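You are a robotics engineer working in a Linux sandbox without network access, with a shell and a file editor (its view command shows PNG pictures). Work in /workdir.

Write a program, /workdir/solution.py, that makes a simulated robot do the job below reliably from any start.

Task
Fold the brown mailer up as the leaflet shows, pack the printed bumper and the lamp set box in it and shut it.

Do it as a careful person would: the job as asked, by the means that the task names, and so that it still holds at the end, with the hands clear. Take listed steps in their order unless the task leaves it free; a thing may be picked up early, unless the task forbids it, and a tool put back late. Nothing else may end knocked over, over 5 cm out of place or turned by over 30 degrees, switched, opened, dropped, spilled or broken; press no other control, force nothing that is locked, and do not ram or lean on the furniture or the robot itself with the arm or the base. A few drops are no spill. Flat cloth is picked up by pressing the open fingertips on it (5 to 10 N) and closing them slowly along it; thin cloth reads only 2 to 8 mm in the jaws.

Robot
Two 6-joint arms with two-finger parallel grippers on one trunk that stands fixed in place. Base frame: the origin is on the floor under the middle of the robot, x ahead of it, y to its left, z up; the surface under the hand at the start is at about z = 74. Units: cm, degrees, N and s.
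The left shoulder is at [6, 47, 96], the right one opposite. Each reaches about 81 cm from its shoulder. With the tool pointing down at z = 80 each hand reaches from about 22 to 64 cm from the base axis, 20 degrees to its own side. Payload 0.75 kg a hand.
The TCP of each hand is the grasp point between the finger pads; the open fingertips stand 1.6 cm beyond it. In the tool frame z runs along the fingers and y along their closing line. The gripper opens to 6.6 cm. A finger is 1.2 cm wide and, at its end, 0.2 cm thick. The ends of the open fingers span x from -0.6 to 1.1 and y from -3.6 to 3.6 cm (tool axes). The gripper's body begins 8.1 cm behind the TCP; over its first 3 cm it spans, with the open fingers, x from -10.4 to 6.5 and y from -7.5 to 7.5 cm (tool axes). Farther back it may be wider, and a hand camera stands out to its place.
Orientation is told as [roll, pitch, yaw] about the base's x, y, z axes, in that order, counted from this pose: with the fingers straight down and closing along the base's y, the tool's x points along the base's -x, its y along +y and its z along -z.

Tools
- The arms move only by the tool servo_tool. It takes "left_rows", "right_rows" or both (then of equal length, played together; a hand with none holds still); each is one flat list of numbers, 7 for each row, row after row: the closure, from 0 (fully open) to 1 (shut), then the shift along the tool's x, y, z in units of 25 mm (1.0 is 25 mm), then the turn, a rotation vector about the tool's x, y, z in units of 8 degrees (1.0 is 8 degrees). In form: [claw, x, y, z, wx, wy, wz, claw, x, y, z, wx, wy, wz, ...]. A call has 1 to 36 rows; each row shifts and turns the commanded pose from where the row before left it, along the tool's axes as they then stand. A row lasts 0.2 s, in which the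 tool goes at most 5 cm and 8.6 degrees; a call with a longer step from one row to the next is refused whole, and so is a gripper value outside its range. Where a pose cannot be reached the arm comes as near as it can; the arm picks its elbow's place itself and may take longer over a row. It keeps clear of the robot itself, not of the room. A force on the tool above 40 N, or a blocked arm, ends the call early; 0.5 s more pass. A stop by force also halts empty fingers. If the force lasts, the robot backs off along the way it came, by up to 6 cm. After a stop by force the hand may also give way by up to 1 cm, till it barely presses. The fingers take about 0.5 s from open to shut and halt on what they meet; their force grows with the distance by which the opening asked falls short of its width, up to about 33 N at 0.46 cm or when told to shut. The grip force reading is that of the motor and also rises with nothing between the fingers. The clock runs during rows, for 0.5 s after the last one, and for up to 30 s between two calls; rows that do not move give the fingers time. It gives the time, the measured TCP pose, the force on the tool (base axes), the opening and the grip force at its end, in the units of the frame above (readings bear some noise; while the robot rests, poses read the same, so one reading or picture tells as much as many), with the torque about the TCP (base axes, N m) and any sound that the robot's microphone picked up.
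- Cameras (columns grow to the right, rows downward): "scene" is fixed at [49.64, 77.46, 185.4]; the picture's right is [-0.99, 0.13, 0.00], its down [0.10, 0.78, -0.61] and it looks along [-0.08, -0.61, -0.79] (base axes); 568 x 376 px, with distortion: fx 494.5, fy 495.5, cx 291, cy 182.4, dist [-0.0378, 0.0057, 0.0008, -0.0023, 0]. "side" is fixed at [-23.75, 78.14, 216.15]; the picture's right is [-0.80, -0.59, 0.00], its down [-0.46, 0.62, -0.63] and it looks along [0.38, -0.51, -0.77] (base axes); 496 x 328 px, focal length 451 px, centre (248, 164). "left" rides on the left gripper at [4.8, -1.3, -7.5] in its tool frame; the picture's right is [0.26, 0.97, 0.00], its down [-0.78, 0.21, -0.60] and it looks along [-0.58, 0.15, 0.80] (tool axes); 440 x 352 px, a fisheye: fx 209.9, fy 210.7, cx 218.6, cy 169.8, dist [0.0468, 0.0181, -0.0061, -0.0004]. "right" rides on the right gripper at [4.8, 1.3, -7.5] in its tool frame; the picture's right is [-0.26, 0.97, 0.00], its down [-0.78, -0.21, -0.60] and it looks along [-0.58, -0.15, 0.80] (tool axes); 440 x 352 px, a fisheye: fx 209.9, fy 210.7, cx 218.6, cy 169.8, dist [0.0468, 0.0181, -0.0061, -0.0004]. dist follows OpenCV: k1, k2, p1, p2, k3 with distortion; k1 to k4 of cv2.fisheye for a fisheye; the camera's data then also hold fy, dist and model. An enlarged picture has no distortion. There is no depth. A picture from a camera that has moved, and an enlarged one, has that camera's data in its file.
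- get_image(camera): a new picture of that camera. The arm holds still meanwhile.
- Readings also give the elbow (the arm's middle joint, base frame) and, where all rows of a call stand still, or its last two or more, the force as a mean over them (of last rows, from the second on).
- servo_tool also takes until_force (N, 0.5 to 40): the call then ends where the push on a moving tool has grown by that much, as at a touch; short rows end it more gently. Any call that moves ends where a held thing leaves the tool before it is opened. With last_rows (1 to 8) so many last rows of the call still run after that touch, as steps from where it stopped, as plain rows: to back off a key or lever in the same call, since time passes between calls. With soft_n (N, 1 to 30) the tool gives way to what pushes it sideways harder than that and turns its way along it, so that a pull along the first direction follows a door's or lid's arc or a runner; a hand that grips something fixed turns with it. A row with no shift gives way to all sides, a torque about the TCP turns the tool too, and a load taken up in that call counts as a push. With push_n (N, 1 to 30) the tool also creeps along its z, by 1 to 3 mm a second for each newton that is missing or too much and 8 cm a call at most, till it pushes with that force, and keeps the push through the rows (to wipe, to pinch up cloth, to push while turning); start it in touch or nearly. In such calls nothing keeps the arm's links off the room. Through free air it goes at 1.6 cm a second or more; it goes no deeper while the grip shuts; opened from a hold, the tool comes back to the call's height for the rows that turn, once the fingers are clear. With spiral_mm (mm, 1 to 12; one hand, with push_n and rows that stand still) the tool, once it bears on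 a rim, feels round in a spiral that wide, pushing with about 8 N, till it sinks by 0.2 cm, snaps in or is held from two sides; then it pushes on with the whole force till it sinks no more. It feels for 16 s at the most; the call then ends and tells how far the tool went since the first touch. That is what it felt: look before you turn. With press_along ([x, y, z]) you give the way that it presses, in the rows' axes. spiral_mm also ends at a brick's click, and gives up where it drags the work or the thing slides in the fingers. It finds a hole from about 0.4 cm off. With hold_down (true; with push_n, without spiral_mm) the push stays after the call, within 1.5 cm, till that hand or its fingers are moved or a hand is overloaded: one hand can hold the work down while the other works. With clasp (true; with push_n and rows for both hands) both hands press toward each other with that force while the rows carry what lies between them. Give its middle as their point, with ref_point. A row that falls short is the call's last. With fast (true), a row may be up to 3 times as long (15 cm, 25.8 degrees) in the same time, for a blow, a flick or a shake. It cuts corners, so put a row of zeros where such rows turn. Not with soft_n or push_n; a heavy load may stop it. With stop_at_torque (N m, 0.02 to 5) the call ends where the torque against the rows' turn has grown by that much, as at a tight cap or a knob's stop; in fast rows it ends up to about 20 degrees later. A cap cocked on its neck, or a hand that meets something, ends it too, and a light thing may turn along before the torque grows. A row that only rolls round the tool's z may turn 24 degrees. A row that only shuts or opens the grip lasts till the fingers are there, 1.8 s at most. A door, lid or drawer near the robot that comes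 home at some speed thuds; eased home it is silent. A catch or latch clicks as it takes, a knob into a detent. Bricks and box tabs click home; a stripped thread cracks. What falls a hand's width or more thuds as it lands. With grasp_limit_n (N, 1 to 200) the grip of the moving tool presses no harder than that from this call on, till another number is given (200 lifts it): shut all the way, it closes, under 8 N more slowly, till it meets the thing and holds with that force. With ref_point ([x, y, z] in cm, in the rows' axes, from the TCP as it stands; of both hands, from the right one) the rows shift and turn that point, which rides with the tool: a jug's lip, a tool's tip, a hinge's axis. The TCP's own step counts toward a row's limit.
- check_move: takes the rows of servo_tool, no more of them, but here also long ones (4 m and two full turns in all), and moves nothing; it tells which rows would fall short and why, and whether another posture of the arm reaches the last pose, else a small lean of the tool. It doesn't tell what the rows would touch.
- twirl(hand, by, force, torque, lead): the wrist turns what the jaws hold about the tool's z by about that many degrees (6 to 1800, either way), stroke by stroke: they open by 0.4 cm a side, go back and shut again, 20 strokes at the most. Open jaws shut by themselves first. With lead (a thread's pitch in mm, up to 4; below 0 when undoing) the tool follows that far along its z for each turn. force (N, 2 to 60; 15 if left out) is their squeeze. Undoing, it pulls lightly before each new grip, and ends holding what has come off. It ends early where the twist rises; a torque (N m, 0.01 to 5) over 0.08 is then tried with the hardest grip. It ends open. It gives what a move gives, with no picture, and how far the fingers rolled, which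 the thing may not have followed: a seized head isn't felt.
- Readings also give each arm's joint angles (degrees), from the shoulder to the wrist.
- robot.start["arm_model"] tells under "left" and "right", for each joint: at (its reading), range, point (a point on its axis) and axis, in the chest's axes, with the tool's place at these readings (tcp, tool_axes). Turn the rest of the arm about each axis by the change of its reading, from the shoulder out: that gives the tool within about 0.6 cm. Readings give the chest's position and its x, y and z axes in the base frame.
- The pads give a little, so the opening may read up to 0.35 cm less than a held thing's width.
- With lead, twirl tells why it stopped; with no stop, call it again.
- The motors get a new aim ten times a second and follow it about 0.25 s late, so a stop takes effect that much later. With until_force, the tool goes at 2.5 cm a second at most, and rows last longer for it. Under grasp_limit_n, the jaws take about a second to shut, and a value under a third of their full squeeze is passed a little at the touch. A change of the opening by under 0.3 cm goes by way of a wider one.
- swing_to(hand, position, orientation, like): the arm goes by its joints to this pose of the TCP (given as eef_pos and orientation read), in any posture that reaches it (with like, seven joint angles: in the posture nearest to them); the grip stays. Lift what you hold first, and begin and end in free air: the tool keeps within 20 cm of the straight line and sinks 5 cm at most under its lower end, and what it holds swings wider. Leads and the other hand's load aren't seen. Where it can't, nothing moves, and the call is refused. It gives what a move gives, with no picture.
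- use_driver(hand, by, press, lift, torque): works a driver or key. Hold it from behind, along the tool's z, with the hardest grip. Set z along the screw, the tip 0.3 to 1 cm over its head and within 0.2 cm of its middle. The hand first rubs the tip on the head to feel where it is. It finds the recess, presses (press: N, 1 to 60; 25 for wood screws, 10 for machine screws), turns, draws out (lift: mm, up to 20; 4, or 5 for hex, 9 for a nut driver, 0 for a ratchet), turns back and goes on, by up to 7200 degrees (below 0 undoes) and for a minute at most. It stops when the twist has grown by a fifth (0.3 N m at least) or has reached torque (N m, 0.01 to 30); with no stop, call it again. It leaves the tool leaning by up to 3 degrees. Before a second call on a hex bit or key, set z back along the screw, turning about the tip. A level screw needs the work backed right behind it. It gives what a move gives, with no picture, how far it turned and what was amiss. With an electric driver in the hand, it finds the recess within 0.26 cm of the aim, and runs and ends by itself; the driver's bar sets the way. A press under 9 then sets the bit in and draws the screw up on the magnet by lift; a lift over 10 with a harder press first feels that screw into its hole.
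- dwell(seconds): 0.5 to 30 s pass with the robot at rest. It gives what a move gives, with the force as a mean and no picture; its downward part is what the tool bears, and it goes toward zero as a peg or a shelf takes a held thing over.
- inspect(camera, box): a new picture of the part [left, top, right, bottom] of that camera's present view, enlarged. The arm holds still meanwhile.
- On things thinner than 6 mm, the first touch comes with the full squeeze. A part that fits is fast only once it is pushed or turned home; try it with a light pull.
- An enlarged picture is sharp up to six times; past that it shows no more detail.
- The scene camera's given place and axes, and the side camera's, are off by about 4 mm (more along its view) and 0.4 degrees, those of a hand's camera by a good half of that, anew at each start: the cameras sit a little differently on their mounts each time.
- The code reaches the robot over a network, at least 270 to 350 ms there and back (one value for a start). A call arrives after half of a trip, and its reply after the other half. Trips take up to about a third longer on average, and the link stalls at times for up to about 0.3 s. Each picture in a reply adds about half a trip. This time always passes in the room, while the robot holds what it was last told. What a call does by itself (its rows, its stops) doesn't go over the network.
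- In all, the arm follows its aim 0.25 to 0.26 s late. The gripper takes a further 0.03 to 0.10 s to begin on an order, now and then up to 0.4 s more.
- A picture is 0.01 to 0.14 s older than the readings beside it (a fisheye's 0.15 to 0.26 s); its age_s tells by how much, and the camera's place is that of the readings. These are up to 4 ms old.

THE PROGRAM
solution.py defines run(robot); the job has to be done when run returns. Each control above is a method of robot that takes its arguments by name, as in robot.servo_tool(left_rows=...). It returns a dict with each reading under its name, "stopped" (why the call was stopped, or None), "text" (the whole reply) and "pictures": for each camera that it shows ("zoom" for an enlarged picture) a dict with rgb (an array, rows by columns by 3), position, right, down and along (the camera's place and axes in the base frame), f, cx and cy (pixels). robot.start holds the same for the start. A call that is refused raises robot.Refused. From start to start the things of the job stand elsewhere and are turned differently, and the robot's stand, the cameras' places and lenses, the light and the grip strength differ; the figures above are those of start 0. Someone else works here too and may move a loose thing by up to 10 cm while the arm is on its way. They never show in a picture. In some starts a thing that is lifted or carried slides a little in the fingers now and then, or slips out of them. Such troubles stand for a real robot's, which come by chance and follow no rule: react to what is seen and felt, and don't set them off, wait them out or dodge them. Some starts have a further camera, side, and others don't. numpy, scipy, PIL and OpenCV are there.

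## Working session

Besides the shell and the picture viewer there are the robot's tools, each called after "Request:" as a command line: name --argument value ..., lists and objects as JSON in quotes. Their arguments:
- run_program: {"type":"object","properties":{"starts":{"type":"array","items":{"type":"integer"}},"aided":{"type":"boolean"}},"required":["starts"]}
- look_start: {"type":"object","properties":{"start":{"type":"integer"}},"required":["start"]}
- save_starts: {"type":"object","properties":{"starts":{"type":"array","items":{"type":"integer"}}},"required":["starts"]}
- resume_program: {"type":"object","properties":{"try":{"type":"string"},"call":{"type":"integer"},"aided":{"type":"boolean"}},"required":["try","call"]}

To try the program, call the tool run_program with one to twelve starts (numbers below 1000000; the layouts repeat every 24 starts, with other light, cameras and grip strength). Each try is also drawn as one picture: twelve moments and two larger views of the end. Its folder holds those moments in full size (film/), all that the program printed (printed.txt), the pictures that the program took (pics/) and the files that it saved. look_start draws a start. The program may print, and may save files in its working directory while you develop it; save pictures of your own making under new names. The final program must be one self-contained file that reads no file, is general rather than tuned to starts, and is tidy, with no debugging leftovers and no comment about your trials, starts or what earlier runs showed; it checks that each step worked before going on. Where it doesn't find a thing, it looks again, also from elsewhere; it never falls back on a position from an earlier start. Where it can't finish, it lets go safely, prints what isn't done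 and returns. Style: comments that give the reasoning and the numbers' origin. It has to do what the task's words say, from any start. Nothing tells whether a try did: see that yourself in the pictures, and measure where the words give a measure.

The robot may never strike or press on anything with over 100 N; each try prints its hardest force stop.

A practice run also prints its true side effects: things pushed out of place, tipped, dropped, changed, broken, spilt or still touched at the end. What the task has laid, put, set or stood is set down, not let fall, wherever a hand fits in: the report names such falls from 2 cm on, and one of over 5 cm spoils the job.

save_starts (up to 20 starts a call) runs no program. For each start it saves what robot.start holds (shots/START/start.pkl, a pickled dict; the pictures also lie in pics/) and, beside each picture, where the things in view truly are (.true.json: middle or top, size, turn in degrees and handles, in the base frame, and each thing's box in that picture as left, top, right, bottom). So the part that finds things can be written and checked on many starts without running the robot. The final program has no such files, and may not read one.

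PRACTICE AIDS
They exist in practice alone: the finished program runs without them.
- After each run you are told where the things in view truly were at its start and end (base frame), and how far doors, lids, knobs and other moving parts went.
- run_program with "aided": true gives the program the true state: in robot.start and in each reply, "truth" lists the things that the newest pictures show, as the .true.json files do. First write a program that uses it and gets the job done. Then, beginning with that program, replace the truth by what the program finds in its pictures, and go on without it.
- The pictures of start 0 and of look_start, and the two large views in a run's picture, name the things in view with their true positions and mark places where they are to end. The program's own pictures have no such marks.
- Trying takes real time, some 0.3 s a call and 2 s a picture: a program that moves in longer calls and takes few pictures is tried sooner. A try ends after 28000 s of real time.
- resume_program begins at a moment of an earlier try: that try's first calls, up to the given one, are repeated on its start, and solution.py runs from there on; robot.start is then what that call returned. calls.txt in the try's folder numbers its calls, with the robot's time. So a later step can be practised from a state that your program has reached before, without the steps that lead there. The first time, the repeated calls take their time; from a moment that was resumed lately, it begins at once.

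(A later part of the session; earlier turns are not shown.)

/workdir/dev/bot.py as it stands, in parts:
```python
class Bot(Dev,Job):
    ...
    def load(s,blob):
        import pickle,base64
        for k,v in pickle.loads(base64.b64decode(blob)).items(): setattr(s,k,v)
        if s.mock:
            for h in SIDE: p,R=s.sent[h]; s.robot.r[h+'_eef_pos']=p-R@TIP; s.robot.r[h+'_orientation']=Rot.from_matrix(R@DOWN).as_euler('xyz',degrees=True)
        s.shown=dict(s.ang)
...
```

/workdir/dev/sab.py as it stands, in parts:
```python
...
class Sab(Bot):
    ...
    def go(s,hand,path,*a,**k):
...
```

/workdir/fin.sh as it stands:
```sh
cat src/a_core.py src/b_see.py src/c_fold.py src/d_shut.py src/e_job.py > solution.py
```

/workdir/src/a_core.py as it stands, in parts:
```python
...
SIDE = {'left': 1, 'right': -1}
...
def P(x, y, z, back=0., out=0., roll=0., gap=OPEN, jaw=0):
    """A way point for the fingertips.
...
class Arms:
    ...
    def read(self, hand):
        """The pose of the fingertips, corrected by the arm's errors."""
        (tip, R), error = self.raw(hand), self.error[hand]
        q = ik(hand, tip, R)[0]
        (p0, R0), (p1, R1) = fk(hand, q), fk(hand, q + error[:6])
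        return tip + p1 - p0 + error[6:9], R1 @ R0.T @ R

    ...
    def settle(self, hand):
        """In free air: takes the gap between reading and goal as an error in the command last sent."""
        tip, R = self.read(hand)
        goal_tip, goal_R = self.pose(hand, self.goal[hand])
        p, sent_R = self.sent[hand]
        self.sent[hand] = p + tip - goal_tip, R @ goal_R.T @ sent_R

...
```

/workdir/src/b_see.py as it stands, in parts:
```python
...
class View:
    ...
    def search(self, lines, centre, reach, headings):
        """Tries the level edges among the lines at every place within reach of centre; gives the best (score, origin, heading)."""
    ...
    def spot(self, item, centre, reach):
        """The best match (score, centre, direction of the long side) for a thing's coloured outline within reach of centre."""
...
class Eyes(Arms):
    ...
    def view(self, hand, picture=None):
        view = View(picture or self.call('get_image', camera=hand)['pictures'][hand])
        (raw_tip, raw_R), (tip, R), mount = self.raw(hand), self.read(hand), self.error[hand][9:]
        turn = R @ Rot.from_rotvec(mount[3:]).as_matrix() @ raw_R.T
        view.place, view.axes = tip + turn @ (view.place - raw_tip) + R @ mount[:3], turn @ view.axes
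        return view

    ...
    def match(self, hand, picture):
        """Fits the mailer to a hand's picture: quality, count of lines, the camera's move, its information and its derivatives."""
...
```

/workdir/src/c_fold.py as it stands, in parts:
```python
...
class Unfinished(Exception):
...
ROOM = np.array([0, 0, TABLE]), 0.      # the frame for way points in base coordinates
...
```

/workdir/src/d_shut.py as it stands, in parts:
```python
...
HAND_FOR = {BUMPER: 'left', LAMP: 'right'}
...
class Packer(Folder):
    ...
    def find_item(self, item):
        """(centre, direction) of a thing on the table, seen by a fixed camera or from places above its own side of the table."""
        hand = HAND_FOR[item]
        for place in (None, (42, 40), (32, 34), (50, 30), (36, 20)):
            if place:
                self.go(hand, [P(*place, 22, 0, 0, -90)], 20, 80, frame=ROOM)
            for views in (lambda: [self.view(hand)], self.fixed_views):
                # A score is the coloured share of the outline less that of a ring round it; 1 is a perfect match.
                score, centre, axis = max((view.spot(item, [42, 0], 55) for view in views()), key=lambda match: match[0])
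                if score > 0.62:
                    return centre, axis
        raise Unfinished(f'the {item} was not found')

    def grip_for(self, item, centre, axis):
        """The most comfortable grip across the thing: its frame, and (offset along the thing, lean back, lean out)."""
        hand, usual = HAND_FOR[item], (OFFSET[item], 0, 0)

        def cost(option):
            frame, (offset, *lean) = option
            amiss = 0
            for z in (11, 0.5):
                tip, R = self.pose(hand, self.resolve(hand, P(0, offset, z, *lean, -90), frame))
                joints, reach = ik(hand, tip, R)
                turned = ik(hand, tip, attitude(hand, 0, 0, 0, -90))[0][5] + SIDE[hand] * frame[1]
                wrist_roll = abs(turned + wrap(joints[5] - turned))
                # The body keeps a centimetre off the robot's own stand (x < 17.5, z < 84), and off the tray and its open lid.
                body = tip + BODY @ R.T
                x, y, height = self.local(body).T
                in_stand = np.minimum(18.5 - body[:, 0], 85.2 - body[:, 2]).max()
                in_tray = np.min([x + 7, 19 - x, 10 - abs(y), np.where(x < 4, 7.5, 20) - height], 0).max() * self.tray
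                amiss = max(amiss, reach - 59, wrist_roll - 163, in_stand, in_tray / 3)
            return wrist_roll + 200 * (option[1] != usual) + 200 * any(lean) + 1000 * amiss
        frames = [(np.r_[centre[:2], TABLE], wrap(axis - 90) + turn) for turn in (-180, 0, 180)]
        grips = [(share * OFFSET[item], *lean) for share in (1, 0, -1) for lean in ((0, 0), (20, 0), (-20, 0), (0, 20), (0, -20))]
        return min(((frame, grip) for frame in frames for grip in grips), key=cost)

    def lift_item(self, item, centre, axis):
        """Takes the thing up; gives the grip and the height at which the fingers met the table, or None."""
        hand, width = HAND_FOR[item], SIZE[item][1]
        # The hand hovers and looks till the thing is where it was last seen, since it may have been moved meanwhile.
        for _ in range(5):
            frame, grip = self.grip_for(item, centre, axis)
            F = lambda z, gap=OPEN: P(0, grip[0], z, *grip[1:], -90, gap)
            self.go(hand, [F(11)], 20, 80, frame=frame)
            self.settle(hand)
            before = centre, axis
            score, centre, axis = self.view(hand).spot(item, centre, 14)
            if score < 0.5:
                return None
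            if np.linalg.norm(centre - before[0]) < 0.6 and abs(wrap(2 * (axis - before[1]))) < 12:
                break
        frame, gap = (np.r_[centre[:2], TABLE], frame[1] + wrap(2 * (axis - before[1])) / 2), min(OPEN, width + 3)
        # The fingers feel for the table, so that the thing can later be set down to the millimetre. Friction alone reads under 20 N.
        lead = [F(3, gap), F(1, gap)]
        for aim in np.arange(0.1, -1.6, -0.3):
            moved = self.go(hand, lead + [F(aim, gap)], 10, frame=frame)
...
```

View /tmp/m.png

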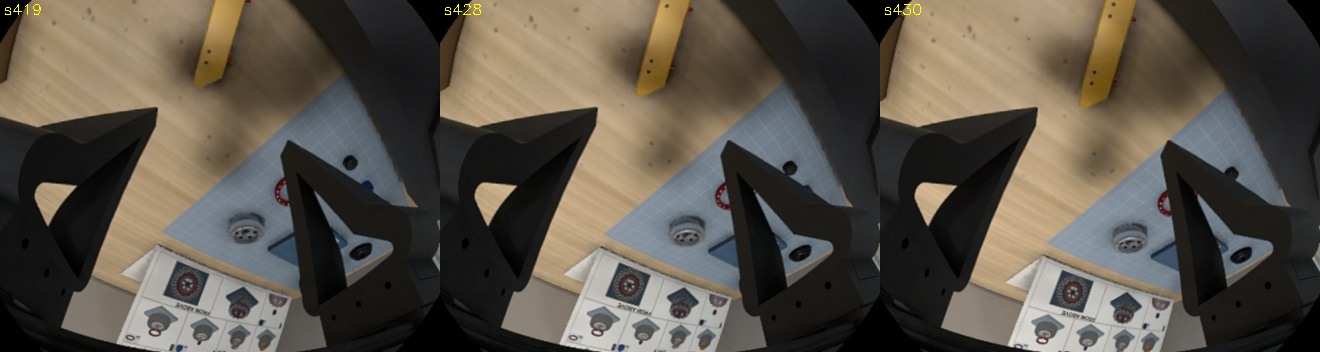

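View /workdir/runs/075_start28/film.png

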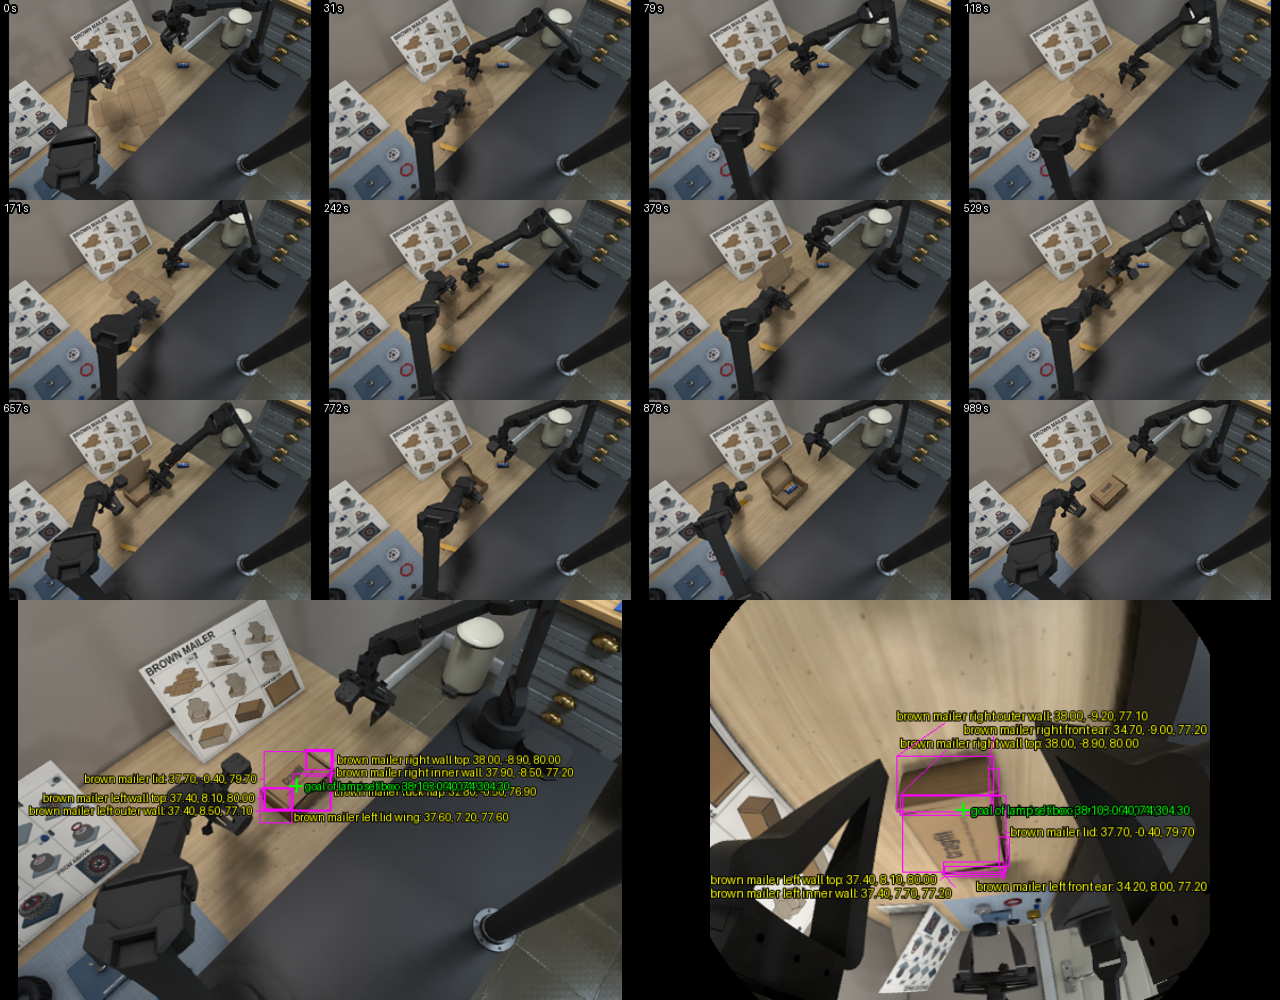

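```bash
cd /workdir && python3 - <<'E'
import json,glob
for it in('printed bumper','lamp set box'):
    o=[]
    for n in range(24):
        tr=[t for f in glob.glob(f'shots/{n}/pics/*.true.json') for t in json.load(open(f))['things'] if t['name']==it][0]
        o.append((round(tr['centre'][0]),round(tr['centre'][1])))
    print(it,o)
E
grep -h found runs/0[67]*/log.txt | python3 -c "
import sys,re,numpy as np
D={}
for l in sys.stdin:
    m=re.search(r'found (\w+).*\(\[(\S+), (\S+),',l)
    if m: D.setdefault(m[1],[]).append((float(m[2]),float(m[3])))
for k,v in D.items(): print(k,np.min(v,0),np.max(v,0))
"; cat src/a_core.py
```

```text
printed bumper [(41, 29), (39, 19), (42, 30), (33, 31), (23, 27), (52, 26), (34, 37), (50, 33), (38, 28), (49, 27), (54, 19), (28, 26), (42, 22), (34, 31), (41, 14), (51, 31), (40, 25), (44, 26), (36, 35), (43, 37), (24, 25), (43, 48), (45, 25), (31, 34)]
lamp set box [(46, -33), (41, -42), (54, -31), (45, -28), (38, -30), (46, -27), (33, -27), (36, -34), (28, -27), (39, -44), (34, -28), (44, -27), (32, -30), (36, -25), (54, -34), (44, -34), (46, -32), (49, -31), (36, -25), (58, -24), (27, -29), (39, -26), (46, -36), (34, -32)]
printed [23.  13.5] [53.8 48.3]
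lamp [ 24.4 -43.6] [ 57.8 -22. ]
"""Folds the brown mailer as its leaflet shows, packs the printed bumper and the lamp set box in it and shuts it.

Units are cm, degrees, N and s. The mailer's frame has its origin on the table under the middle of the base panel, X toward
the lid and Y to the left. The mailer is first slid square in front of the robot, lid away, where both hands reach it alike;
so way points are written for the left hand and mirrored for the right one. At each fold one hand holds and the other folds.

A crease keeps only a little over half of a fold, so each panel is folded far past the angle at which it is to stay.
"""
import re

import cv2
import numpy as np
from scipy.spatial.transform import Rotation as Rot

# ---------------------------------------------------------------------------------------------------------------- arms

SIDE = {'left': 1, 'right': -1}
OTHER = {'left': 'right', 'right': 'left'}
TABLE = 74.0
OPEN = 6.6
DOWN = np.diag([-1., 1., -1.])          # the tool's axes at orientation [0, 0, 0]
TIP = np.array([0.25, 0., 1.6])         # the middle of the finger ends, in the tool frame
# From the arm model: shoulder to elbow, elbow to wrist, wrist to TCP, and the angle by which the elbow is set forward.
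UPPER, FORE, HAND, CRANK = 30.59, 30.0, 19.97, 11.31
# Friction makes each joint trail its command by about this much, and the shoulder sags; both are added to the commands.
PLAY = np.array([0.22, 1.15, 0.5, 0.3, 0.35, 0.3])
SAG = np.array([0., -0.2, 0., 0., 0., 0.])


def rot(axes, angles):
    return Rot.from_euler(axes, angles, degrees=True).as_matrix()


def unit(v):
    return np.asarray(v, float) / np.linalg.norm(v)


def angle_of(R):
    return np.degrees(Rot.from_matrix(R).magnitude())


def wrap(deg):
    return (deg + 180) % 360 - 180


def polar(r, deg):
    return r * np.cos(np.radians(deg)), r * np.sin(np.radians(deg))


def ik(hand, tip, R):
    """The six joint angles for a pose of the fingertips, and the wrist's distance from the shoulder."""
    s = SIDE[hand]
    w = tip - R @ TIP - HAND * R[:, 2] - [6., 47. * s, 96.]
    azimuth, far = np.arctan2(w[1], w[0]), np.linalg.norm(w)
    d = min(far, UPPER + FORE - 1e-3)
    line = np.arctan2(np.hypot(w[0], w[1]), w[2])
    upper = line - np.arccos((UPPER**2 + d**2 - FORE**2) / (2 * UPPER * d))
    fore = line + np.arccos((FORE**2 + d**2 - UPPER**2) / (2 * FORE * d))
    wrist = Rot.from_matrix(Rot.from_euler('ZY', [azimuth, fore]).as_matrix().T @ R).as_euler('ZYZ', degrees=True)
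    shoulder = np.degrees(upper) - CRANK
    return np.array([-s * np.degrees(azimuth), shoulder, np.degrees(fore) - shoulder, -s * wrist[0], wrist[1], -s * wrist[2]]), far


def fk(hand, q):
    s = SIDE[hand]
    azimuth, upper, fore = np.radians([-s * q[0], q[1] + CRANK, q[1] + q[2]])
    out, up = UPPER * np.sin(upper) + FORE * np.sin(fore), UPPER * np.cos(upper) + FORE * np.cos(fore)
    wrist = np.array([6 + out * np.cos(azimuth), 47 * s + out * np.sin(azimuth), 96 + up])
    R = Rot.from_euler('ZY', [azimuth, fore]).as_matrix() @ rot('ZYZ', [-s * q[3], q[4], -s * q[5]])
    return wrist + HAND * R[:, 2] + R @ TIP, R


def attitude(hand, heading, back, out, roll):
    s = SIDE[hand]
    return rot('ZYX', [heading, back, -s * out]) @ rot('Z', s * roll) @ DOWN


def P(x, y, z, back=0., out=0., roll=0., gap=OPEN, jaw=0):
    """A way point for the fingertips.

    back leans the hand toward the lid and out toward its own side. At roll 0 and -180 the fingers close along Y; at -90 and
    90 they close along X, with the hand camera outward and inward. gap is the opening. The point is the middle between the
    fingers or, with jaw = 1 or -1, the pad of one of them, which then stays put while the opening changes.
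    """
    return np.array([x, y, z, back, out, roll, gap, jaw], float)


class Arms:
    """Turns way points into servo rows, allowing for the arms' friction and for the errors that the cameras have shown."""

    def __init__(self, robot):
        self.robot, self.reply, self.clicks, self.carrying = robot, robot.start, 0, False
        self.origin, self.heading = np.array([35., 0., TABLE]), 0.
        # For each hand: the goal (tip, heading, back, out, roll, gap), the pose last commanded, the side of its play on
        # which each joint stands, and the errors (6 joint zeros, 3 of the shoulder's place, 6 of the camera's mount).
        self.goal, self.sent, self.slack, self.error = {}, {}, {}, {}
        for hand in SIDE:
            self.goal[hand] = np.r_[np.zeros(7), self.reply[hand + '_width']]
            self.error[hand] = np.zeros(15)
            self.restart(hand)

    def call(self, name, **args):
        reply = getattr(self.robot, name)(**args)
        if 'left_eef_pos' in reply:
            self.reply = reply
        self.clicks += 'click' in reply['text']
        return reply

    def raw(self, hand):
        R = rot('xyz', self.reply[hand + '_orientation']) @ DOWN
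        return np.array(self.reply[hand + '_eef_pos']) + R @ TIP, R

    def read(self, hand):
        """The pose of the fingertips, corrected by the arm's errors."""
        (tip, R), error = self.raw(hand), self.error[hand]
        q = ik(hand, tip, R)[0]
        (p0, R0), (p1, R1) = fk(hand, q), fk(hand, q + error[:6])
        return tip + p1 - p0 + error[6:9], R1 @ R0.T @ R

    def restart(self, hand):
        """After a stop the robot commands the measured pose, so the goal is set to it too."""
        self.sent[hand], (tip, R) = self.raw(hand), self.read(hand)
        s, g = SIDE[hand], self.goal[hand]
        back, out, roll = Rot.from_matrix(rot('Z', -g[3]) @ R @ DOWN).as_euler('YXZ', degrees=True)
        self.goal[hand] = np.r_[tip, g[3], back, -s * out, wrap(s * roll - g[6]) + g[6], g[7]]
        self.slack[hand] = np.zeros(6)

    def settle(self, hand):
        """In free air: takes the gap between reading and goal as an error in the command last sent."""
        tip, R = self.read(hand)
        goal_tip, goal_R = self.pose(hand, self.goal[hand])
        p, sent_R = self.sent[hand]
        self.sent[hand] = p + tip - goal_tip, R @ goal_R.T @ sent_R

    def world(self, p):
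        return self.origin + rot('Z', self.heading) @ np.asarray(p, float)

    def local(self, p):
        return (np.asarray(p, float) - self.origin) @ rot('Z', self.heading)

    def resolve(self, hand, p, frame=None):
        s, (origin, heading) = SIDE[hand], frame or (self.origin, self.heading)
        R = attitude(hand, heading, *p[3:6])
        tip = origin + rot('Z', heading) @ [p[0], s * p[1], p[2]] - s * p[7] * p[6] / 2 * R[:, 1]
        return np.r_[tip, heading, p[3:7]]

    def pose(self, hand, goal):
        return goal[:3], attitude(hand, *goal[3:7])

    def lag(self, hand):
        """How far the hand is held off its goal. The arm is a spring, so this tells of a touch better than the force does."""
        return rot('Z', -self.heading) @ (self.read(hand)[0] - self.goal[hand][:3]) * [1, SIDE[hand], 1]

    def width(self, hand):
        return self.reply[hand + '_width']

    def move(self, paths, speed=12., turn=40., frame=None, **options):
        """Runs the hands' way points together, in the mailer's frame or another (origin, heading); False if it was stopped."""
        steps = {h: [] for h in paths}
        at = {h: self.goal[h] for h in paths}
        for i in range(max(len(path) for path in paths.values())):
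            to = {h: self.resolve(h, path[min(i, len(path) - 1)], frame) for h, path in paths.items()}
            seconds = max(max(np.linalg.norm(d[:3]) / speed, np.linalg.norm(d[3:7]) / turn, abs(d[7]) / 10)
                          for d in (to[h] - at[h] for h in paths))
            n = max(1, int(np.ceil(seconds / 0.2 - 1e-6)))
            for h in paths:
                steps[h] += [at[h] + (to[h] - at[h]) * (j + 1) / n for j in range(n)]
            at = to
        return self.follow(steps, **options)

    def go(self, hand, path, *pace, **options):
        return self.move({hand: path}, *pace, **options)

    def both(self, path, *pace, **options):
        return self.move({hand: path for hand in SIDE}, *pace, **options)

    def step(self, hand, moves, *pace, **options):
        """Way points (x, z, gap) counted from the hand's present goal, in its present attitude."""
        g = self.goal[hand]
        return self.go(hand, [P(x, 0, z, *g[4:7], gap) for x, z, gap in moves], *pace, frame=(g[:3], g[3]), **options)

    def follow(self, steps, **options):
        rows, step_of_row = {h: [] for h in steps}, []
        joints = {h: ik(h, self.goal[h][:3] - self.error[h][6:9], self.pose(h, self.goal[h])[1])[0] for h in steps}
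        for i in range(len(next(iter(steps.values())))):
            aim = {}
            for h in steps:
                tip, R = self.pose(h, steps[h][i])
                q = ik(h, tip - self.error[h][6:9], R)[0]
                # A joint's play is taken up in the way that it turns; under 0.08 degrees a row, only in part.
                self.slack[h] = np.clip(self.slack[h] + (q - joints[h]) / 0.08, -1, 1)
                joints[h], aim[h] = q, fk(h, q - self.error[h][:6] + self.slack[h] * PLAY + SAG)
            # A row may take 5 cm and 8.6 degrees at the most.
            n = int(np.ceil(max(max(np.linalg.norm(aim[h][0] - self.sent[h][0]) / 4.6,
                                    angle_of(self.sent[h][1].T @ aim[h][1]) / 8.4, 1) for h in steps)))
            step_of_row += [i] * n
            for h in steps:
                (p0, R0), (p1, R1) = self.sent[h], aim[h]
                twist = Rot.from_matrix(R0.T @ R1).as_rotvec() / n
                for j in range(1, n + 1):
                    p, R = self.sent[h]
                    next_p, next_R = p0 + (p1 - p0) * j / n, R0 @ Rot.from_rotvec(twist * j).as_matrix()
                    shift = R.T @ (next_p - next_R @ TIP - p + R @ TIP)
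                    rows[h].append([np.clip(1 - steps[h][i][7] / OPEN, 0, 1), *(shift / 2.5), *(np.degrees(twist) / 8)])
                    self.sent[h] = next_p, next_R
                self.goal[h] = steps[h][i]
        for i in range(0, len(step_of_row), 36):
            reply = self.call('servo_tool', **{h + '_rows': [float(v) for row in rows[h][i:i + 36] for v in row] for h in rows}, **options)
            if reply['stopped'] or 'short' in reply['text']:
                for h in SIDE:
                    self.restart(h)
                # Card that slides out from between the fingers ends a call too; that is no trouble unless a thing is carried.
                slid = re.search(r'row (\d+).*left the tool', reply['stopped'] or '')
                if not slid or self.carrying:
                    return False
                done = step_of_row[min(i + int(slid[1]), len(step_of_row)) - 1]
                return self.follow({h: path[done:] for h, path in steps.items()}, **options)
        return True

    def press(self, hand, newton):
        """Presses straight down, and keeps pressing while the other hand works."""
        along = self.sent[hand][1].T @ [0., 0., -1.]
        claw = float(np.clip(1 - self.goal[hand][7] / OPEN, 0, 1))
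        self.call('servo_tool', **{hand + '_rows': [claw, 0, 0, 0, 0, 0, 0] * 8}, push_n=newton,
                  press_along=[float(v) for v in along], hold_down=True)

    def relax(self, hand):
        """Ends a press: a stop on force sets the command to the measured pose, so the load goes without a sideways jerk."""
        self.restart(hand)
        self.step(hand, [(0, -1.2, self.goal[hand][7])], 2, until_force=1)

    def wait(self, seconds):
        self.call('dwell', seconds=seconds)
```

```bash
cd /workdir && mkdir -p old/075 && cp src/*.py old/075/ && python3 - <<'E'
p='src/d_shut.py'; s=open(p).read()
a=s.index("        hand = HAND_FOR[item]\n        for place in (None"); b=s.index("    def grip_for")
s=s[:a]+'''        hand, matches = HAND_FOR[item], []
        for place in (None, (42, 40), (32, 34), (50, 30), (36, 20)):
            if place:
                self.go(hand, [P(*place, 22, 0, 0, -90)], 20, 80, frame=ROOM)
            for views in (lambda: [self.view(hand)], self.fixed_views):
                # A score is the coloured share of the outline less that of a ring round it; 1 is a perfect match.
                matches += [view.spot(item, [42, 26 * SIDE[hand]], 34) for view in views()]
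                score, centre, axis = max(matches, key=lambda match: match[0])
                if score > 0.62:
                    return centre, axis
        # Glare or an arm may hide half of the thing; the best glimpse then serves, as it is looked at from close by before a grip.
        if score > 0.35:
            return centre, axis
        raise Unfinished(f'the {item} was not found')

'''+s[b:]
s=s.replace('''            self.go(hand, [F(11)], 20, 80, frame=frame)
            self.settle(hand)
            before = centre, axis
            score, centre, axis = self.view(hand).spot(item, centre, 14)
            if score < 0.5:''','''            # From above its near end, the camera would not have all of the thing in its picture.
            self.go(hand, [P(0, max(grip[0], 0), 11, *grip[1:], -90)], 20, 80, frame=frame)
            self.settle(hand)
            before = centre, axis
            score, centre, axis = self.view(hand).spot(item, centre, 14)
            if score < 0.42:''')
open(p,'w').write(s)
E
grep -n "lead = \[F" -B3 -A3 src/d_shut.py; cat src/c_fold.py
```

```text
119-                break
120-        frame, gap = (np.r_[centre[:2], TABLE], frame[1] + wrap(2 * (axis - before[1])) / 2), min(OPEN, width + 3)
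121-        # The fingers feel for the table, so that the thing can later be set down to the millimetre. Friction alone reads under 20 N.
122:        lead = [F(3, gap), F(1, gap)]
123-        for aim in np.arange(0.1, -1.6, -0.3):
124-            moved = self.go(hand, lead + [F(aim, gap)], 10, frame=frame)
125-            lead = []


# ---------------------------------------------------------------------------------------------------- folding the tray

class Unfinished(Exception):
    pass


FRONT, BACK = -1, 1
NAME = {FRONT: 'front', BACK: 'back'}
ROOM = np.array([0, 0, TABLE]), 0.      # the frame for way points in base coordinates
PINCHED = 0.08                          # shut fingers read about 0.01 when empty and 0.15 or more on one layer of card
# How an end wall is swung by its ear: the fingers' spin on the ear, the wall's angles and the ear's angle at each. The ear
# turns from inward to outward on the way, which keeps the wrist within its range and the hand off the card. The back wall
# goes farther than the front one because the lid's weight draws it back.
SWING = {FRONT: (48, [0, 50, 90, 110, 140], [85, 85, 0, -25, -40]),
         BACK: (35, [0, 30, 60, 90, 110, 140, 162], [80, 72, 38, -5, -45, -58, -72])}
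# Postures like those of the folds to come; a look at the flat mailer from each shows the arms' errors there.
SURVEY = [P(0, 14, 12, 0, 10, 0), P(0, 11, 10, -20, 0, 0), P(0, 11, 10, 20, 0, 0), P(-5, 8, 5, 0, 25, 90),
          P(0, 14, 8, 0, 20, -90), P(3, 9, 5, -5, 65, -90), P(5, 11, 4, 7, 55, -99), P(-1, 11, 7, 0, 8, -180)]
BESIDE = P(0, 20, 13, 0, 20, -90)       # from here the hand camera sees its side of the half folded mailer


def on_ear(end, wall, ear, spin, gap=0., jaw=0, away=0., dy=0.):
    """The way point that pinches the middle of an end wall's ear, with wall and ear at these angles from flat."""
    c, s = polar(1, wall)
    up, inward, Y = np.array([end * c, 0, s]), np.array([-end * s, 0, c]), np.array([0, 1., 0])
    c, s = polar(1, ear)
    along, normal = c * Y + s * inward, c * inward - s * Y
    c, s = polar(1, spin)
    z = -(c * along + s * up)
    tip = np.array([5.15 * end, 8.5 + dy, 0.15]) + 2.3 * up + 2.1 * along - away * z
    back, out, roll = Rot.from_matrix(np.c_[np.cross(-normal, z), -normal, z] @ DOWN).as_euler('YXZ', degrees=True)
    return P(*tip, back, -out, wrap(roll + 60 * end) - 60 * end, gap, jaw)


class Folder(Eyes):
    def hover(self):
        """Both hands over the near half of the mailer (the cameras look ahead), as far as both reach."""
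        middle = np.clip(self.world([4, 0, 0]) - [5, 0, 0], [28, -8, TABLE], [41, 8, TABLE])
        self.both([P(0, 14, 16, 0, 10, 0)], 20, 80, frame=(middle, 0.))

    def find_blank(self):
        """Searches all cameras' pictures for the flat mailer; the hands stand elsewhere each time, as they hide part of it."""
        for x, y in ((32, 18), (28, 28), (38, 14)):
            self.both([P(x, y, 28)], 20, 80, frame=ROOM)
            views = self.fixed_views() + [self.view(hand) for hand in SIDE]
            guesses = [view.search(pieces(), [40, 0], 26, np.arange(-180, 180, 3.)) for view in views]
            _, self.origin, self.heading = max(guesses, key=lambda guess: guess[0])
            self.hover()
            # Only the lid tells the mailer's two ends apart, so each guess is also tried half a turn round.
            if self.adopt([(origin, heading + turn) for _, origin, heading in guesses for turn in (0, 180)], self.pictures(*SIDE)):
                return
        raise Unfinished('the mailer was not found')

    def find_again(self):
        self.hover()
        if self.refresh(*SIDE, cm=1, deg=2):
            return
        if self.standing:
            raise Unfinished('the mailer was lost from sight')
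        self.find_blank()

    def on_card(self, point, margin):
        """Whether a point is on the flat mailer, taken as three rectangles (lengthwise, side walls, ears) grown by margin."""
        x, y = abs(self.local(point)[:2]) - margin
        return abs(self.local(point)[0] - 5) - margin < 15.9 and y < 8.2 or x < 5.2 and y < 20.9 or x < 10.7 and y < 12.7

    def drag(self, x):
        """Slides the mailer, under two shut fingertips 20 cm apart, till it lies square with its base at this x."""
        F = lambda z: P(0, 10, z, 0, 8, 0, 0)
        usable = lambda p: self.on_card(p, -1.4) and not (self.standing and self.local(p)[0] < 0)

        def fingers():
            left, right = (self.read(hand)[0] * [1, 1, 0] for hand in SIDE)
            return (left + right) / 2 + [0, 0, TABLE], np.degrees(np.arctan2(right[0] - left[0], left[1] - right[1]))
        for attempt in range(14):
            self.heading = wrap(self.heading)
            # The mailer turns about the middle of its outline, where it sweeps least, and by no more than the wrists allow.
            pivot = self.world([4, 0, 0])
            shift, turn = [x + 4, 1, TABLE] - pivot, float(np.clip(-self.heading, -50, 50))
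            if np.linalg.norm(shift) < 1.2 + 0.1 * attempt and abs(turn) < 3 + 0.3 * attempt:
                return
            if np.linalg.norm(shift) > 4 and abs(turn) > 40:
                turn = 0.
            carried = lambda p: pivot + shift + rot('Z', turn) @ (p - pivot)
            span = rot('Z', -turn / 2) @ [0, 10, 0]
            spots = [pivot + [i, j, 0] for i in range(-10, 11) for j in range(-10, 11)]
            spot = min((p for p in spots if usable(p + span) and usable(p - span)),
                       key=lambda p: sum(((q - [38, 0, TABLE])**2).sum() for q in (p, carried(p))))
            # Each hand is sent half a centimetre below where the card stops it, which presses with about 6 N.
            lead, depth = [F(9), F(1.5), F(1), F(0.4)], {hand: 0. for hand in SIDE}
            for _ in range(6):
                self.move({hand: lead + [F(depth[hand])] for hand in SIDE}, 20, frame=(spot, -turn / 2))
                lead, lack = [], {hand: max(0, 0.5 - self.lag(hand)[2]) for hand in SIDE}
                if max(lack.values()) < 0.12:
                    break
                depth = {hand: depth[hand] - lack[hand] for hand in SIDE}
            # The soft arms fall short against the friction; a second move makes up for that.
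            (start, start_angle), aim, aim_angle = fingers(), carried(spot), turn / 2
            for _ in range(2):
                moved = self.move({hand: [F(depth[hand])] for hand in SIDE}, 6, 18, frame=(aim, aim_angle))
                at, angle = fingers()
                if not moved:
                    break
                aim = aim + np.clip(carried(start) - at, -1.5, 1.5)
                aim_angle += np.clip(start_angle + turn - angle, -8, 8)
            self.origin = at + rot('Z', angle - start_angle) @ (self.origin - start)
            self.heading += angle - start_angle
            self.both([F(0.6), F(10)], 10, frame=(at, angle))
            if not self.refresh(*SIDE, cm=1, deg=2):
                self.find_again()
        raise Unfinished('the mailer could not be slid into place')

    def survey(self):
        for pose in SURVEY:
            self.both([pose], 20, 80)
            self.refresh(*SIDE, cm=0, deg=0)
        self.both([P(0, 16, 12, 0, 10, 0)], 20, 80)

    def hold(self, hand, x, y, out):
        """Holds flat card down with the shut fingertips; with its own friction, much over 17 N would stop the arm."""
        F = lambda z: P(x, y, z, 0, out, 0, 0)
        self.go(hand, [F(7), F(1.5), F(1), F(0.6), F(0.3)], 20)
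        self.press(hand, 17)

    def unhold(self, hand, up):
        self.step(hand, [(0, up, 0)])
        self.settle(hand)

    def lift_edge(self, hand, x, edge, length, roll, push):
        """Gets one finger of the open hand under a flap that lies flat, with its cut edge at Y = edge and its crease length within.

        The pad is pushed against the edge, by a command that lies push cm beyond it, and lifts it by friction along its arc.
        That breaks the crease; the flap then stays high enough for the finger to go under. Gives by how much the edge was felt
        farther out than thought.
        """
        floor = 0.
        F = lambda y, z, dx=0: P(x + dx, y, floor + z, 0, 8, roll, OPEN, 1 if roll == 0 else -1)
        # The edge is only 0.3 high, so the table is felt for first, and then the edge.
        lead = [F(edge + 1, 5), F(edge + 1.1, 1.2), F(edge + 1.15, 0.6), F(edge + 1.2, 0.2)]
        for aim in np.arange(-0.3, -1.6, -0.35):
            self.go(hand, lead + [F(edge + 1.25, aim)], 20)
            lead = []
            if self.lag(hand)[2] > 0.25:
                break
        floor = aim + self.lag(hand)[2]
        # The arm's give carries the finger forward along the edge, which the offset of -0.35 in X takes back.
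        lead, last, behind = [F(edge + 1.2, 0)], np.inf, 0.
        for aim in np.arange(edge - 0.7, edge - 2.8, -0.4):
            if not self.go(hand, lead + [F(aim, 0.3 * max(0, behind - 0.2), -0.35)], 3):
                return 0.
            lead, behind = [], self.lag(hand)[1]
            felt = aim + behind
            if last - felt < 0.17 and behind > 0.6 or behind > 1.4:
                break
            last = felt
        else:
            return 0.
        A = lambda f, r=length, d=push, dx=-0.35: F(felt - length + polar(r, f)[0] - d, 0.3 + polar(r, f)[1], dx)
        self.go(hand, [A(f) for f in np.linspace(0, 48, 7)], 5)
        self.go(hand, [A(48, length, 0, 0), A(40, length + 1, 0, 0), A(20, length + 1.2, 0, 0), F(felt + 1, 0.4), F(felt + 0.3, 0.3)], 10)
        self.go(hand, [F(felt - 0.7, 0.35), A(15, length - 0.3, 0.7, 0), A(30, length - 1, 0.7, 0), A(42, length - 1.5, 0.5, 0)], 5)
        return felt + 0.1 - edge

    def take_ear(self, hand, end, place):
        """Lifts an end wall's ear and pinches it; gives lift_edge's offset. The wall's own crease is too stiff to lift by its edge."""
        holder, x = OTHER[hand], 7.5 * end
        F = lambda y, z, gap: P(x, y, z, 0, 8, 0, gap, 1)
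        for attempt in range(5):
            if np.linalg.norm(self.origin - [place, 1, TABLE]) > 3.5 or abs(self.heading) > 9:
                self.drag(place)
            self.move({hand: [P(x, 14, 10, 0, 8, 0)], holder: [P(4 * end, 8, 10, 0, 18, 0, 0)]}, 20)
            expected = self.origin
            self.hold(holder, 4 * end, 5, 18)
            self.refresh(hand)
            if np.linalg.norm(self.origin - expected) < 2:
                dy = self.lift_edge(hand, x, 13.15, 4.65, 0, 1.2 + 0.15 * (attempt % 3))
                shut, ajar = on_ear(end, 0, 82, 15, dy=dy), on_ear(end, 0, 82, 15, 3, 1, dy=dy + 0.4)
                self.go(hand, [F(9.7 + dy, 2.2, 4.5), ajar, shut, shut], 6)
                if self.width(hand) > PINCHED:
                    self.lying -= {(NAME[end] + ' ear', 1)}
                    return dy
                self.go(hand, [ajar, ajar, F(11, 7, 4)], 10)
            self.unhold(holder, 7)
        raise Unfinished(f'the {NAME[end]} wall could not be taken by its ear')

    def wall(self, end, place):
        """Folds the front or back wall up, with its left ear for a handle."""
        hand, holder = 'left', 'right'
        spin, walls, ears = SWING[end]
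        dy = self.take_ear(hand, end, place)
        # The holder moves out to the side flap, beyond the sweep of the wall and the lid's wing.
        self.unhold(holder, 7)
        self.hold(holder, 0, 17.5, 20)
        self.refresh(hand)
        # The crease is broken with the fingers square on the ear; then they take the spin that the rest of the swing needs.
        A = lambda f, *grip: on_ear(end, f, np.interp(f, [0, 30], [82, np.interp(30, walls, ears)]), *grip, dy=dy)
        self.go(hand, [A(f, 15) for f in (10, 20, 30, 40, 50, 62, 62, 62)], 6)
        self.go(hand, [A(f, 15) for f in (50, 40, 30)] + [A(30, 15, 1.2, 1)] * 2, 6)
        self.go(hand, [A(30, (15 + spin) / 2, 1.2, 1), A(30, spin, 1.2, 1), A(30, spin), A(30, spin)], 6)
        # Near the end of the swing the arm is sent lower, to make up for its give. Held there, the crease sets in 6 s.
        G = lambda f, **grip: (on_ear(end, f, np.interp(f, walls, ears), spin, dy=dy, **grip)
                               - P(0, 0, np.interp(f, [135, 162], [0, 1.5]), gap=0))
        self.go(hand, [G(f) for f in np.linspace(35, 90, 12)], 6)
        self.go(hand, [G(f) for f in np.linspace(95, 140, 10)], 6)
        for f in np.linspace(140, walls[-1], 4)[1:]:
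            self.go(hand, [G(f)], 6)
        self.wait(6)
        if self.width(hand) < PINCHED:
            raise Unfinished(f'the {NAME[end]} wall slipped from the fingers')
        self.go(hand, [G(f) for f in np.linspace(walls[-1], 88, 14)[1:]], 6)
        self.go(hand, [G(88, gap=2.5), G(88, gap=2.5), G(88, gap=2.5, away=7)], 10)
        self.settle(hand)
        self.unhold(holder, 9)
        self.lying -= {(part, s) for part in (NAME[end] + ' ear', 'front' if end == FRONT else 'lid') for s in (1, -1)}
        self.standing.append(([4.6 * end, -13.5, -1], [6.8 * end, 13.5, 6.2]))
        if end == BACK:
            self.standing.append(([5, -13, 5], [10, 13, 21]))
        self.go(hand, [P(0, 18, 12, 0, 10, 0, 0)], 20)
        self.refresh(*SIDE, cm=1, deg=3)

    def over(self, hand, roll, gap=0.):
        """Goes to the hand's own side of the tray and rolls there, clear of the lid."""
        self.go(hand, [P(-4, 20, 14, 0, 10, self.goal[hand][6], gap), P(-4, 20, 14, 0, 10, roll, gap)], 20, 80)

    def inspect_side(self, hand):
        self.go(hand, [BESIDE], 20, 80)
        self.settle(hand)
        self.refresh(hand, cm=0.4, deg=1.5)

    def grab(self, hand, y, out, place, tilt):
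        """Pinches the front wall from above, carries the mailer square to x = place, and presses it on the table.

        The hand leans out of the other one's way; tilt is the wall's lean inward.
        """
        F = lambda z, gap, x=-5.2, back=0: P(x, y, z, back, out, 90, gap)
        for _ in range(3):
            self.over(hand, 90, 4)
            self.go(hand, [F(9, 4.5, -5.5)], 20, 80)
            # The fingers shut slowly: a jolt would let the back wall sag.
            self.go(hand, [F(3.2, 4.5, -5.5), *[F(3.2, gap) for gap in np.linspace(4, 0, 11)], F(3.2, 0)], 10)
            if PINCHED < self.width(hand) < 0.7:
                break
            self.step(hand, [(0, 0, 4), (0, 0, 4), (0, 8, 4)])
            self.over(hand, -90, OPEN)
            self.inspect_side(hand)
        else:
            raise Unfinished('the front wall could not be gripped')
        self.origin, self.heading = np.array([place, 0, TABLE]), 0.
        self.go(hand, [F(3.3, 0, -5.2, tilt)], 6, 15)
        self.press(hand, 15)
        self.origin = self.origin + (self.read(hand)[0] - self.goal[hand][:3]) * [1, 1, 0]
        self.unsure(0.4, 1)

    def ungrab(self, hand):
        self.relax(hand)
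        self.step(hand, [(0, 0, 1), (0, 0, 2), (-0.3, 0, 4), (-0.3, 7, 4)], 15)
        self.over(hand, 90, 4)
        self.settle(hand)

    def sweep(self, hand, end, plane, hinge, low, back, radius, give):
        """Folds an ear or wing right round against its upright panel, which stands at X = end * plane; whether it got there.

        The hand comes from the side. One finger pushes the flap round its hinge (at Y = hinge), following the panel as that
        gives way inward, and the other backs the panel. At last both clamp the two layers, which the opening shows.
        """
        def B(f, behind, r=None):
            y, n = polar(r or np.interp(f, [118, 150], [radius, 2.6]), f)
            n += np.interp(f, [0, 30, 70, 110], [0, give, give, 0])
            z = low + np.interp(f, [65, 110], [0, 0.3])
            return P(end * (plane - n), hinge + y, z, back, 65, -90, np.clip(n + behind, 0, OPEN), -end)
        near, z = B(-50, 2.8, 4.5), low + 0.3
        self.go(hand, [np.r_[near[0], 17, low + 2.4, near[3:]]], 20, 80)
        self.settle(hand)
        self.go(hand, [near], 10)
        self.go(hand, [B(f, 2.8) for f in range(-30, 91, 20)], 5)
        # The backing finger stays wide till its tip is well past the corner, in whose groove it would catch.
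        self.go(hand, [B(105, 2.5), B(118, 2)], 5)
        self.go(hand, [B(135, 0.15), B(150, 0.15)], 5)
        self.go(hand, [P(end * (plane - 0.3), hinge - 2.3, z, back, 65, -90, 0)] * 3, 4)
        if not 0.3 < self.width(hand) < 1:
            self.go(hand, [P(end * (plane + 0.5), y, z, back, 65, -90, 2.5) for y in (hinge - 2.3, hinge + 7)], 6)
            return False
        self.wait(3)
        # The panel stays backed while the flap springs out to where it rests, at about 100 degrees.
        self.go(hand, [B(150, 0.15), B(130, 0.15), B(110, 0.15), B(95, 1.2),
                       P(end * (plane - 3.1), hinge + 2.5, z + 1, back, 65, -90, 5, -end),
                       P(end * (plane - 3.1), 16, z + 3.4, back, 65, -90, 3, -end)], 8)
        return True

    def ear(self, hand, end):
        if abs(self.goal[hand][6] + 90) > 20:
            self.over(hand, -90)
        for attempt in range(4):
            self.inspect_side(hand)
            # Lower than 3.5 the hand camera would touch the side flap.
            if self.sweep(hand, end, 5.28, 8.5, 3.5, -5 * end, 3.2, 0.4 + 0.25 * (attempt % 3)):
                self.standing.append(([0.4 * end, 7.2 * SIDE[hand], -1], [5 * end, 9 * SIDE[hand], 5.8]))
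                return
        raise Unfinished(f'the {hand} {NAME[end]} ear is not folded in')

    def nudge(self, hand):
        """Pushes the back wall past upright by the lid's wing and lets go slowly. Sagging, it would lift its ears into the roll."""
        F = lambda x, y=10.3: P(x, y, 12, 0, 65, -90, OPEN, 1)
        self.go(hand, [F(8.5, 17), F(8.5)], 15, 80)
        self.go(hand, [F(4.4), F(4.4)], 3)
        self.go(hand, [F(6.8)], 1.2)
        self.go(hand, [F(8), F(8, 17)], 12)

    def side_wall(self, hand):
        """Raises a side wall and rolls its inner half down over the ears. Its creases lie at Y = 8.82, 14.63 and 15.31."""
        F = lambda y, z, gap=OPEN, jaw=-1, out=8: P(-2.8, y, z, 0, out, -180, gap, jaw)
        self.over(hand, -90, OPEN)
        # Lifted by its edge, the flap folds at the outermost crease; the inner wall then stands up and is pinched.
        for attempt in range(4):
            self.inspect_side(hand)
            self.go(hand, [P(-2.8, 20, 14, 0, 8, -180)], 20, 80)
            dy = self.lift_edge(hand, -2.8, 20.85, 5.85, -180, 1.2 + 0.15 * (attempt % 3))
            self.go(hand, [F(dy + 16.6, 3.2, 4.5), F(dy + 16.1, 3.3, 3), F(dy + 15.6, 3.4, 0, 0), F(dy + 15.6, 3.4, 0, 0)], 5)
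            if self.width(hand) > PINCHED:
                break
            self.go(hand, [F(dy + 16.3, 3.4, 3), F(dy + 16.3, 3.4, 3), F(dy + 18, 12, 4)], 10)
        else:
            raise Unfinished(f'the {hand} side wall could not be lifted')

        def A(outer):
            """Holds the inner wall near upright while the outer one stands at this angle."""
            lean = 82 + outer / 8
            y, z = np.add(polar(5.81, outer), polar(np.interp(outer, [40, 90], [3.4, 3.05]), lean))
            return F(dy + 9.27 - outer / 200 + y, z + 0.15, 0, 0, 90 - lean)
        self.go(hand, [A(f) for f in range(10, 91, 10)], 6)
        self.lying -= {('flap', SIDE[hand])}
        self.go(hand, [F(8.8, 9.7, 3.4, -1, -3)], 8)
        self.crease_top(hand)
        self.roll(hand)

    def crease_top(self, hand):
        """Folds the side wall's middle crease, which would otherwise be too stiff to take part in the roll.

        The top panel beyond it is only 0.7 wide. The fingers pinch that near upright, and bear the outer wall down under it.
        """
        F = lambda y, z, gap, out=12: P(-0.9, y, z, -9, out, -180, gap, -1)
        # The fingers come down beyond where the outer wall springs back to (Y = 13.3), so as not to snag on it.
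        self.go(hand, [F(12, 9, 3.4, 5), F(14.2, 8, 3.6), F(14.2, 4.6, 3.6), F(12, 5.2, 3.4)], 8)
        self.go(hand, [F(10.1, 5.8, 3.0)] * 2, 6)
        self.go(hand, [F(10.1, 5.8, 1.5), F(10.1, 5.8, 0), F(10.1, 5.8, 0)])
        if self.width(hand) < PINCHED:
            raise Unfinished(f'the {hand} side wall slipped from the fingers')

        def T(outer, top):
            """Holds the outer wall and the top panel at these angles from flat; the crease is folded by their difference."""
            y, z = polar(5.55, outer)
            return F(9 + y, z + 0.15, 0, 90 - top)
        for outer, top in ((68, 88), (56, 98), (45, 108), (33, 110), (22, 112), (12, 114)):
            self.go(hand, [T(outer, top)] * 2, 5)
        self.wait(3)
        # Unfolded once more, the crease rests a little more open, and the inner wall stands steep enough to be pushed.
        self.go(hand, [T(22, 112), T(33, 110), T(45, 106), T(60, 101), T(78, 97), T(78, 97)], 5)
        self.go(hand, [T(65, 98), T(52, 99), T(52, 99)], 5)
        self.go(hand, [F(13.4, 4.7, 3, -9)] * 2)
        self.go(hand, [F(14.8, 6, 4, -5), F(14.8, 12.5, 4, 0), P(-2.8, 19, 12.5, 0, 10, -180, 4, 1)], 12)
        self.settle(hand)

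    def roll(self, hand):
        """Rolls the inner wall over and down till its tab is heard to click into the slot; without that it would spring open."""
        inner = lambda y, z, gap, out=17: P(-1.4, y, z, -7, out, -180, gap, 1)
        outer = lambda z, gap, out, y=8.9: P(-1.4, y, z, -7, out, -180, gap, -1)
        astride = lambda z, gap, y=8.5, out=0: P(-1.4, y, z, -7, out, -180, gap)
        on_top = lambda z: P(0, 8.5, z, -15, 0, -180, 0)
        self.clicks = 0
        # The inner finger pushes the wall most of the way up and goes on over its ridge (Y = 8.5, 6 high).
        lead = [inner(19, 6, 4, 12), inner(14, 6, 4, 14), inner(10.5, 6.6, 4.5), inner(8.6, 6.8, 5), outer(4.9, 5, 18, 11.3)]
        for _ in range(4):
            self.go(hand, lead, 8)
            # The outer finger stands the outer wall against the ears. Only then does the inner one come down, close to the ridge:
            # farther in, it would lever the inner wall over the ears' edges and lift the top panel.
            self.go(hand, [outer(5.2, 5, 18, 8.8)] * 2, 5)
            self.go(hand, [outer(5.2, gap, 18, 8.8) for gap in (4.2, 3.4, 2.8, 2.2)])
            wipe = [outer(5.2, 1.6, 18, 8.7), outer(4.8, 1.5, 16, 8.7), outer(4.1, 1.9, 10, 8.7), outer(3.2, 2.3, 5, 8.7),
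                    outer(2.4, 2.7, 2), outer(1.8, 2.9, 0)]
            if all(self.go(hand, [p, p], 4) and self.lag(hand)[2] < 1.2 for p in wipe):
                # The fingers close gently on the foot and draw it down, which takes the tab to the slot.
                for gaps in ((2.5, 2.0, 1.6, 1.2, 0.8), (1.3, 0.8), (1.3, 0.8)):
                    for gap in gaps:
                        self.go(hand, [outer(1.8, gap, 2)] * 3, 4)
                    self.go(hand, [outer(1.3, 0.75, -2), outer(0.7, 0.75, -6), outer(0.7, 0.75, -6)], 3)
                    if self.clicks:
                        break
                    self.step(hand, [(0, 0, 1.3)] * 3)
                self.go(hand, [astride(1.2, 3, out=-4)] * 2)
            self.go(hand, [astride(7.5, 3), astride(7.5, 0)], 10)
            self.settle(hand)
            # A press on the ridge seats the tab.
            self.go(hand, [on_top(7.3)])
            self.go(hand, [on_top(5.6)] * 2, 3)
            self.go(hand, [on_top(8), astride(9, 3, 16, 12)], 10)
            if self.clicks:
                return
            # Sprung open, the wall is too limp to be pushed by its inner half; the outer finger brings it back and stays behind it.
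            lead = [outer(8, 5.3, 16, 16), outer(3.8, 5.3, 17, 15), outer(4, 5.3, 18, 12.3), outer(4.9, 5, 18, 10.8)]
        raise Unfinished(f'the {hand} side wall has not clicked home')
```

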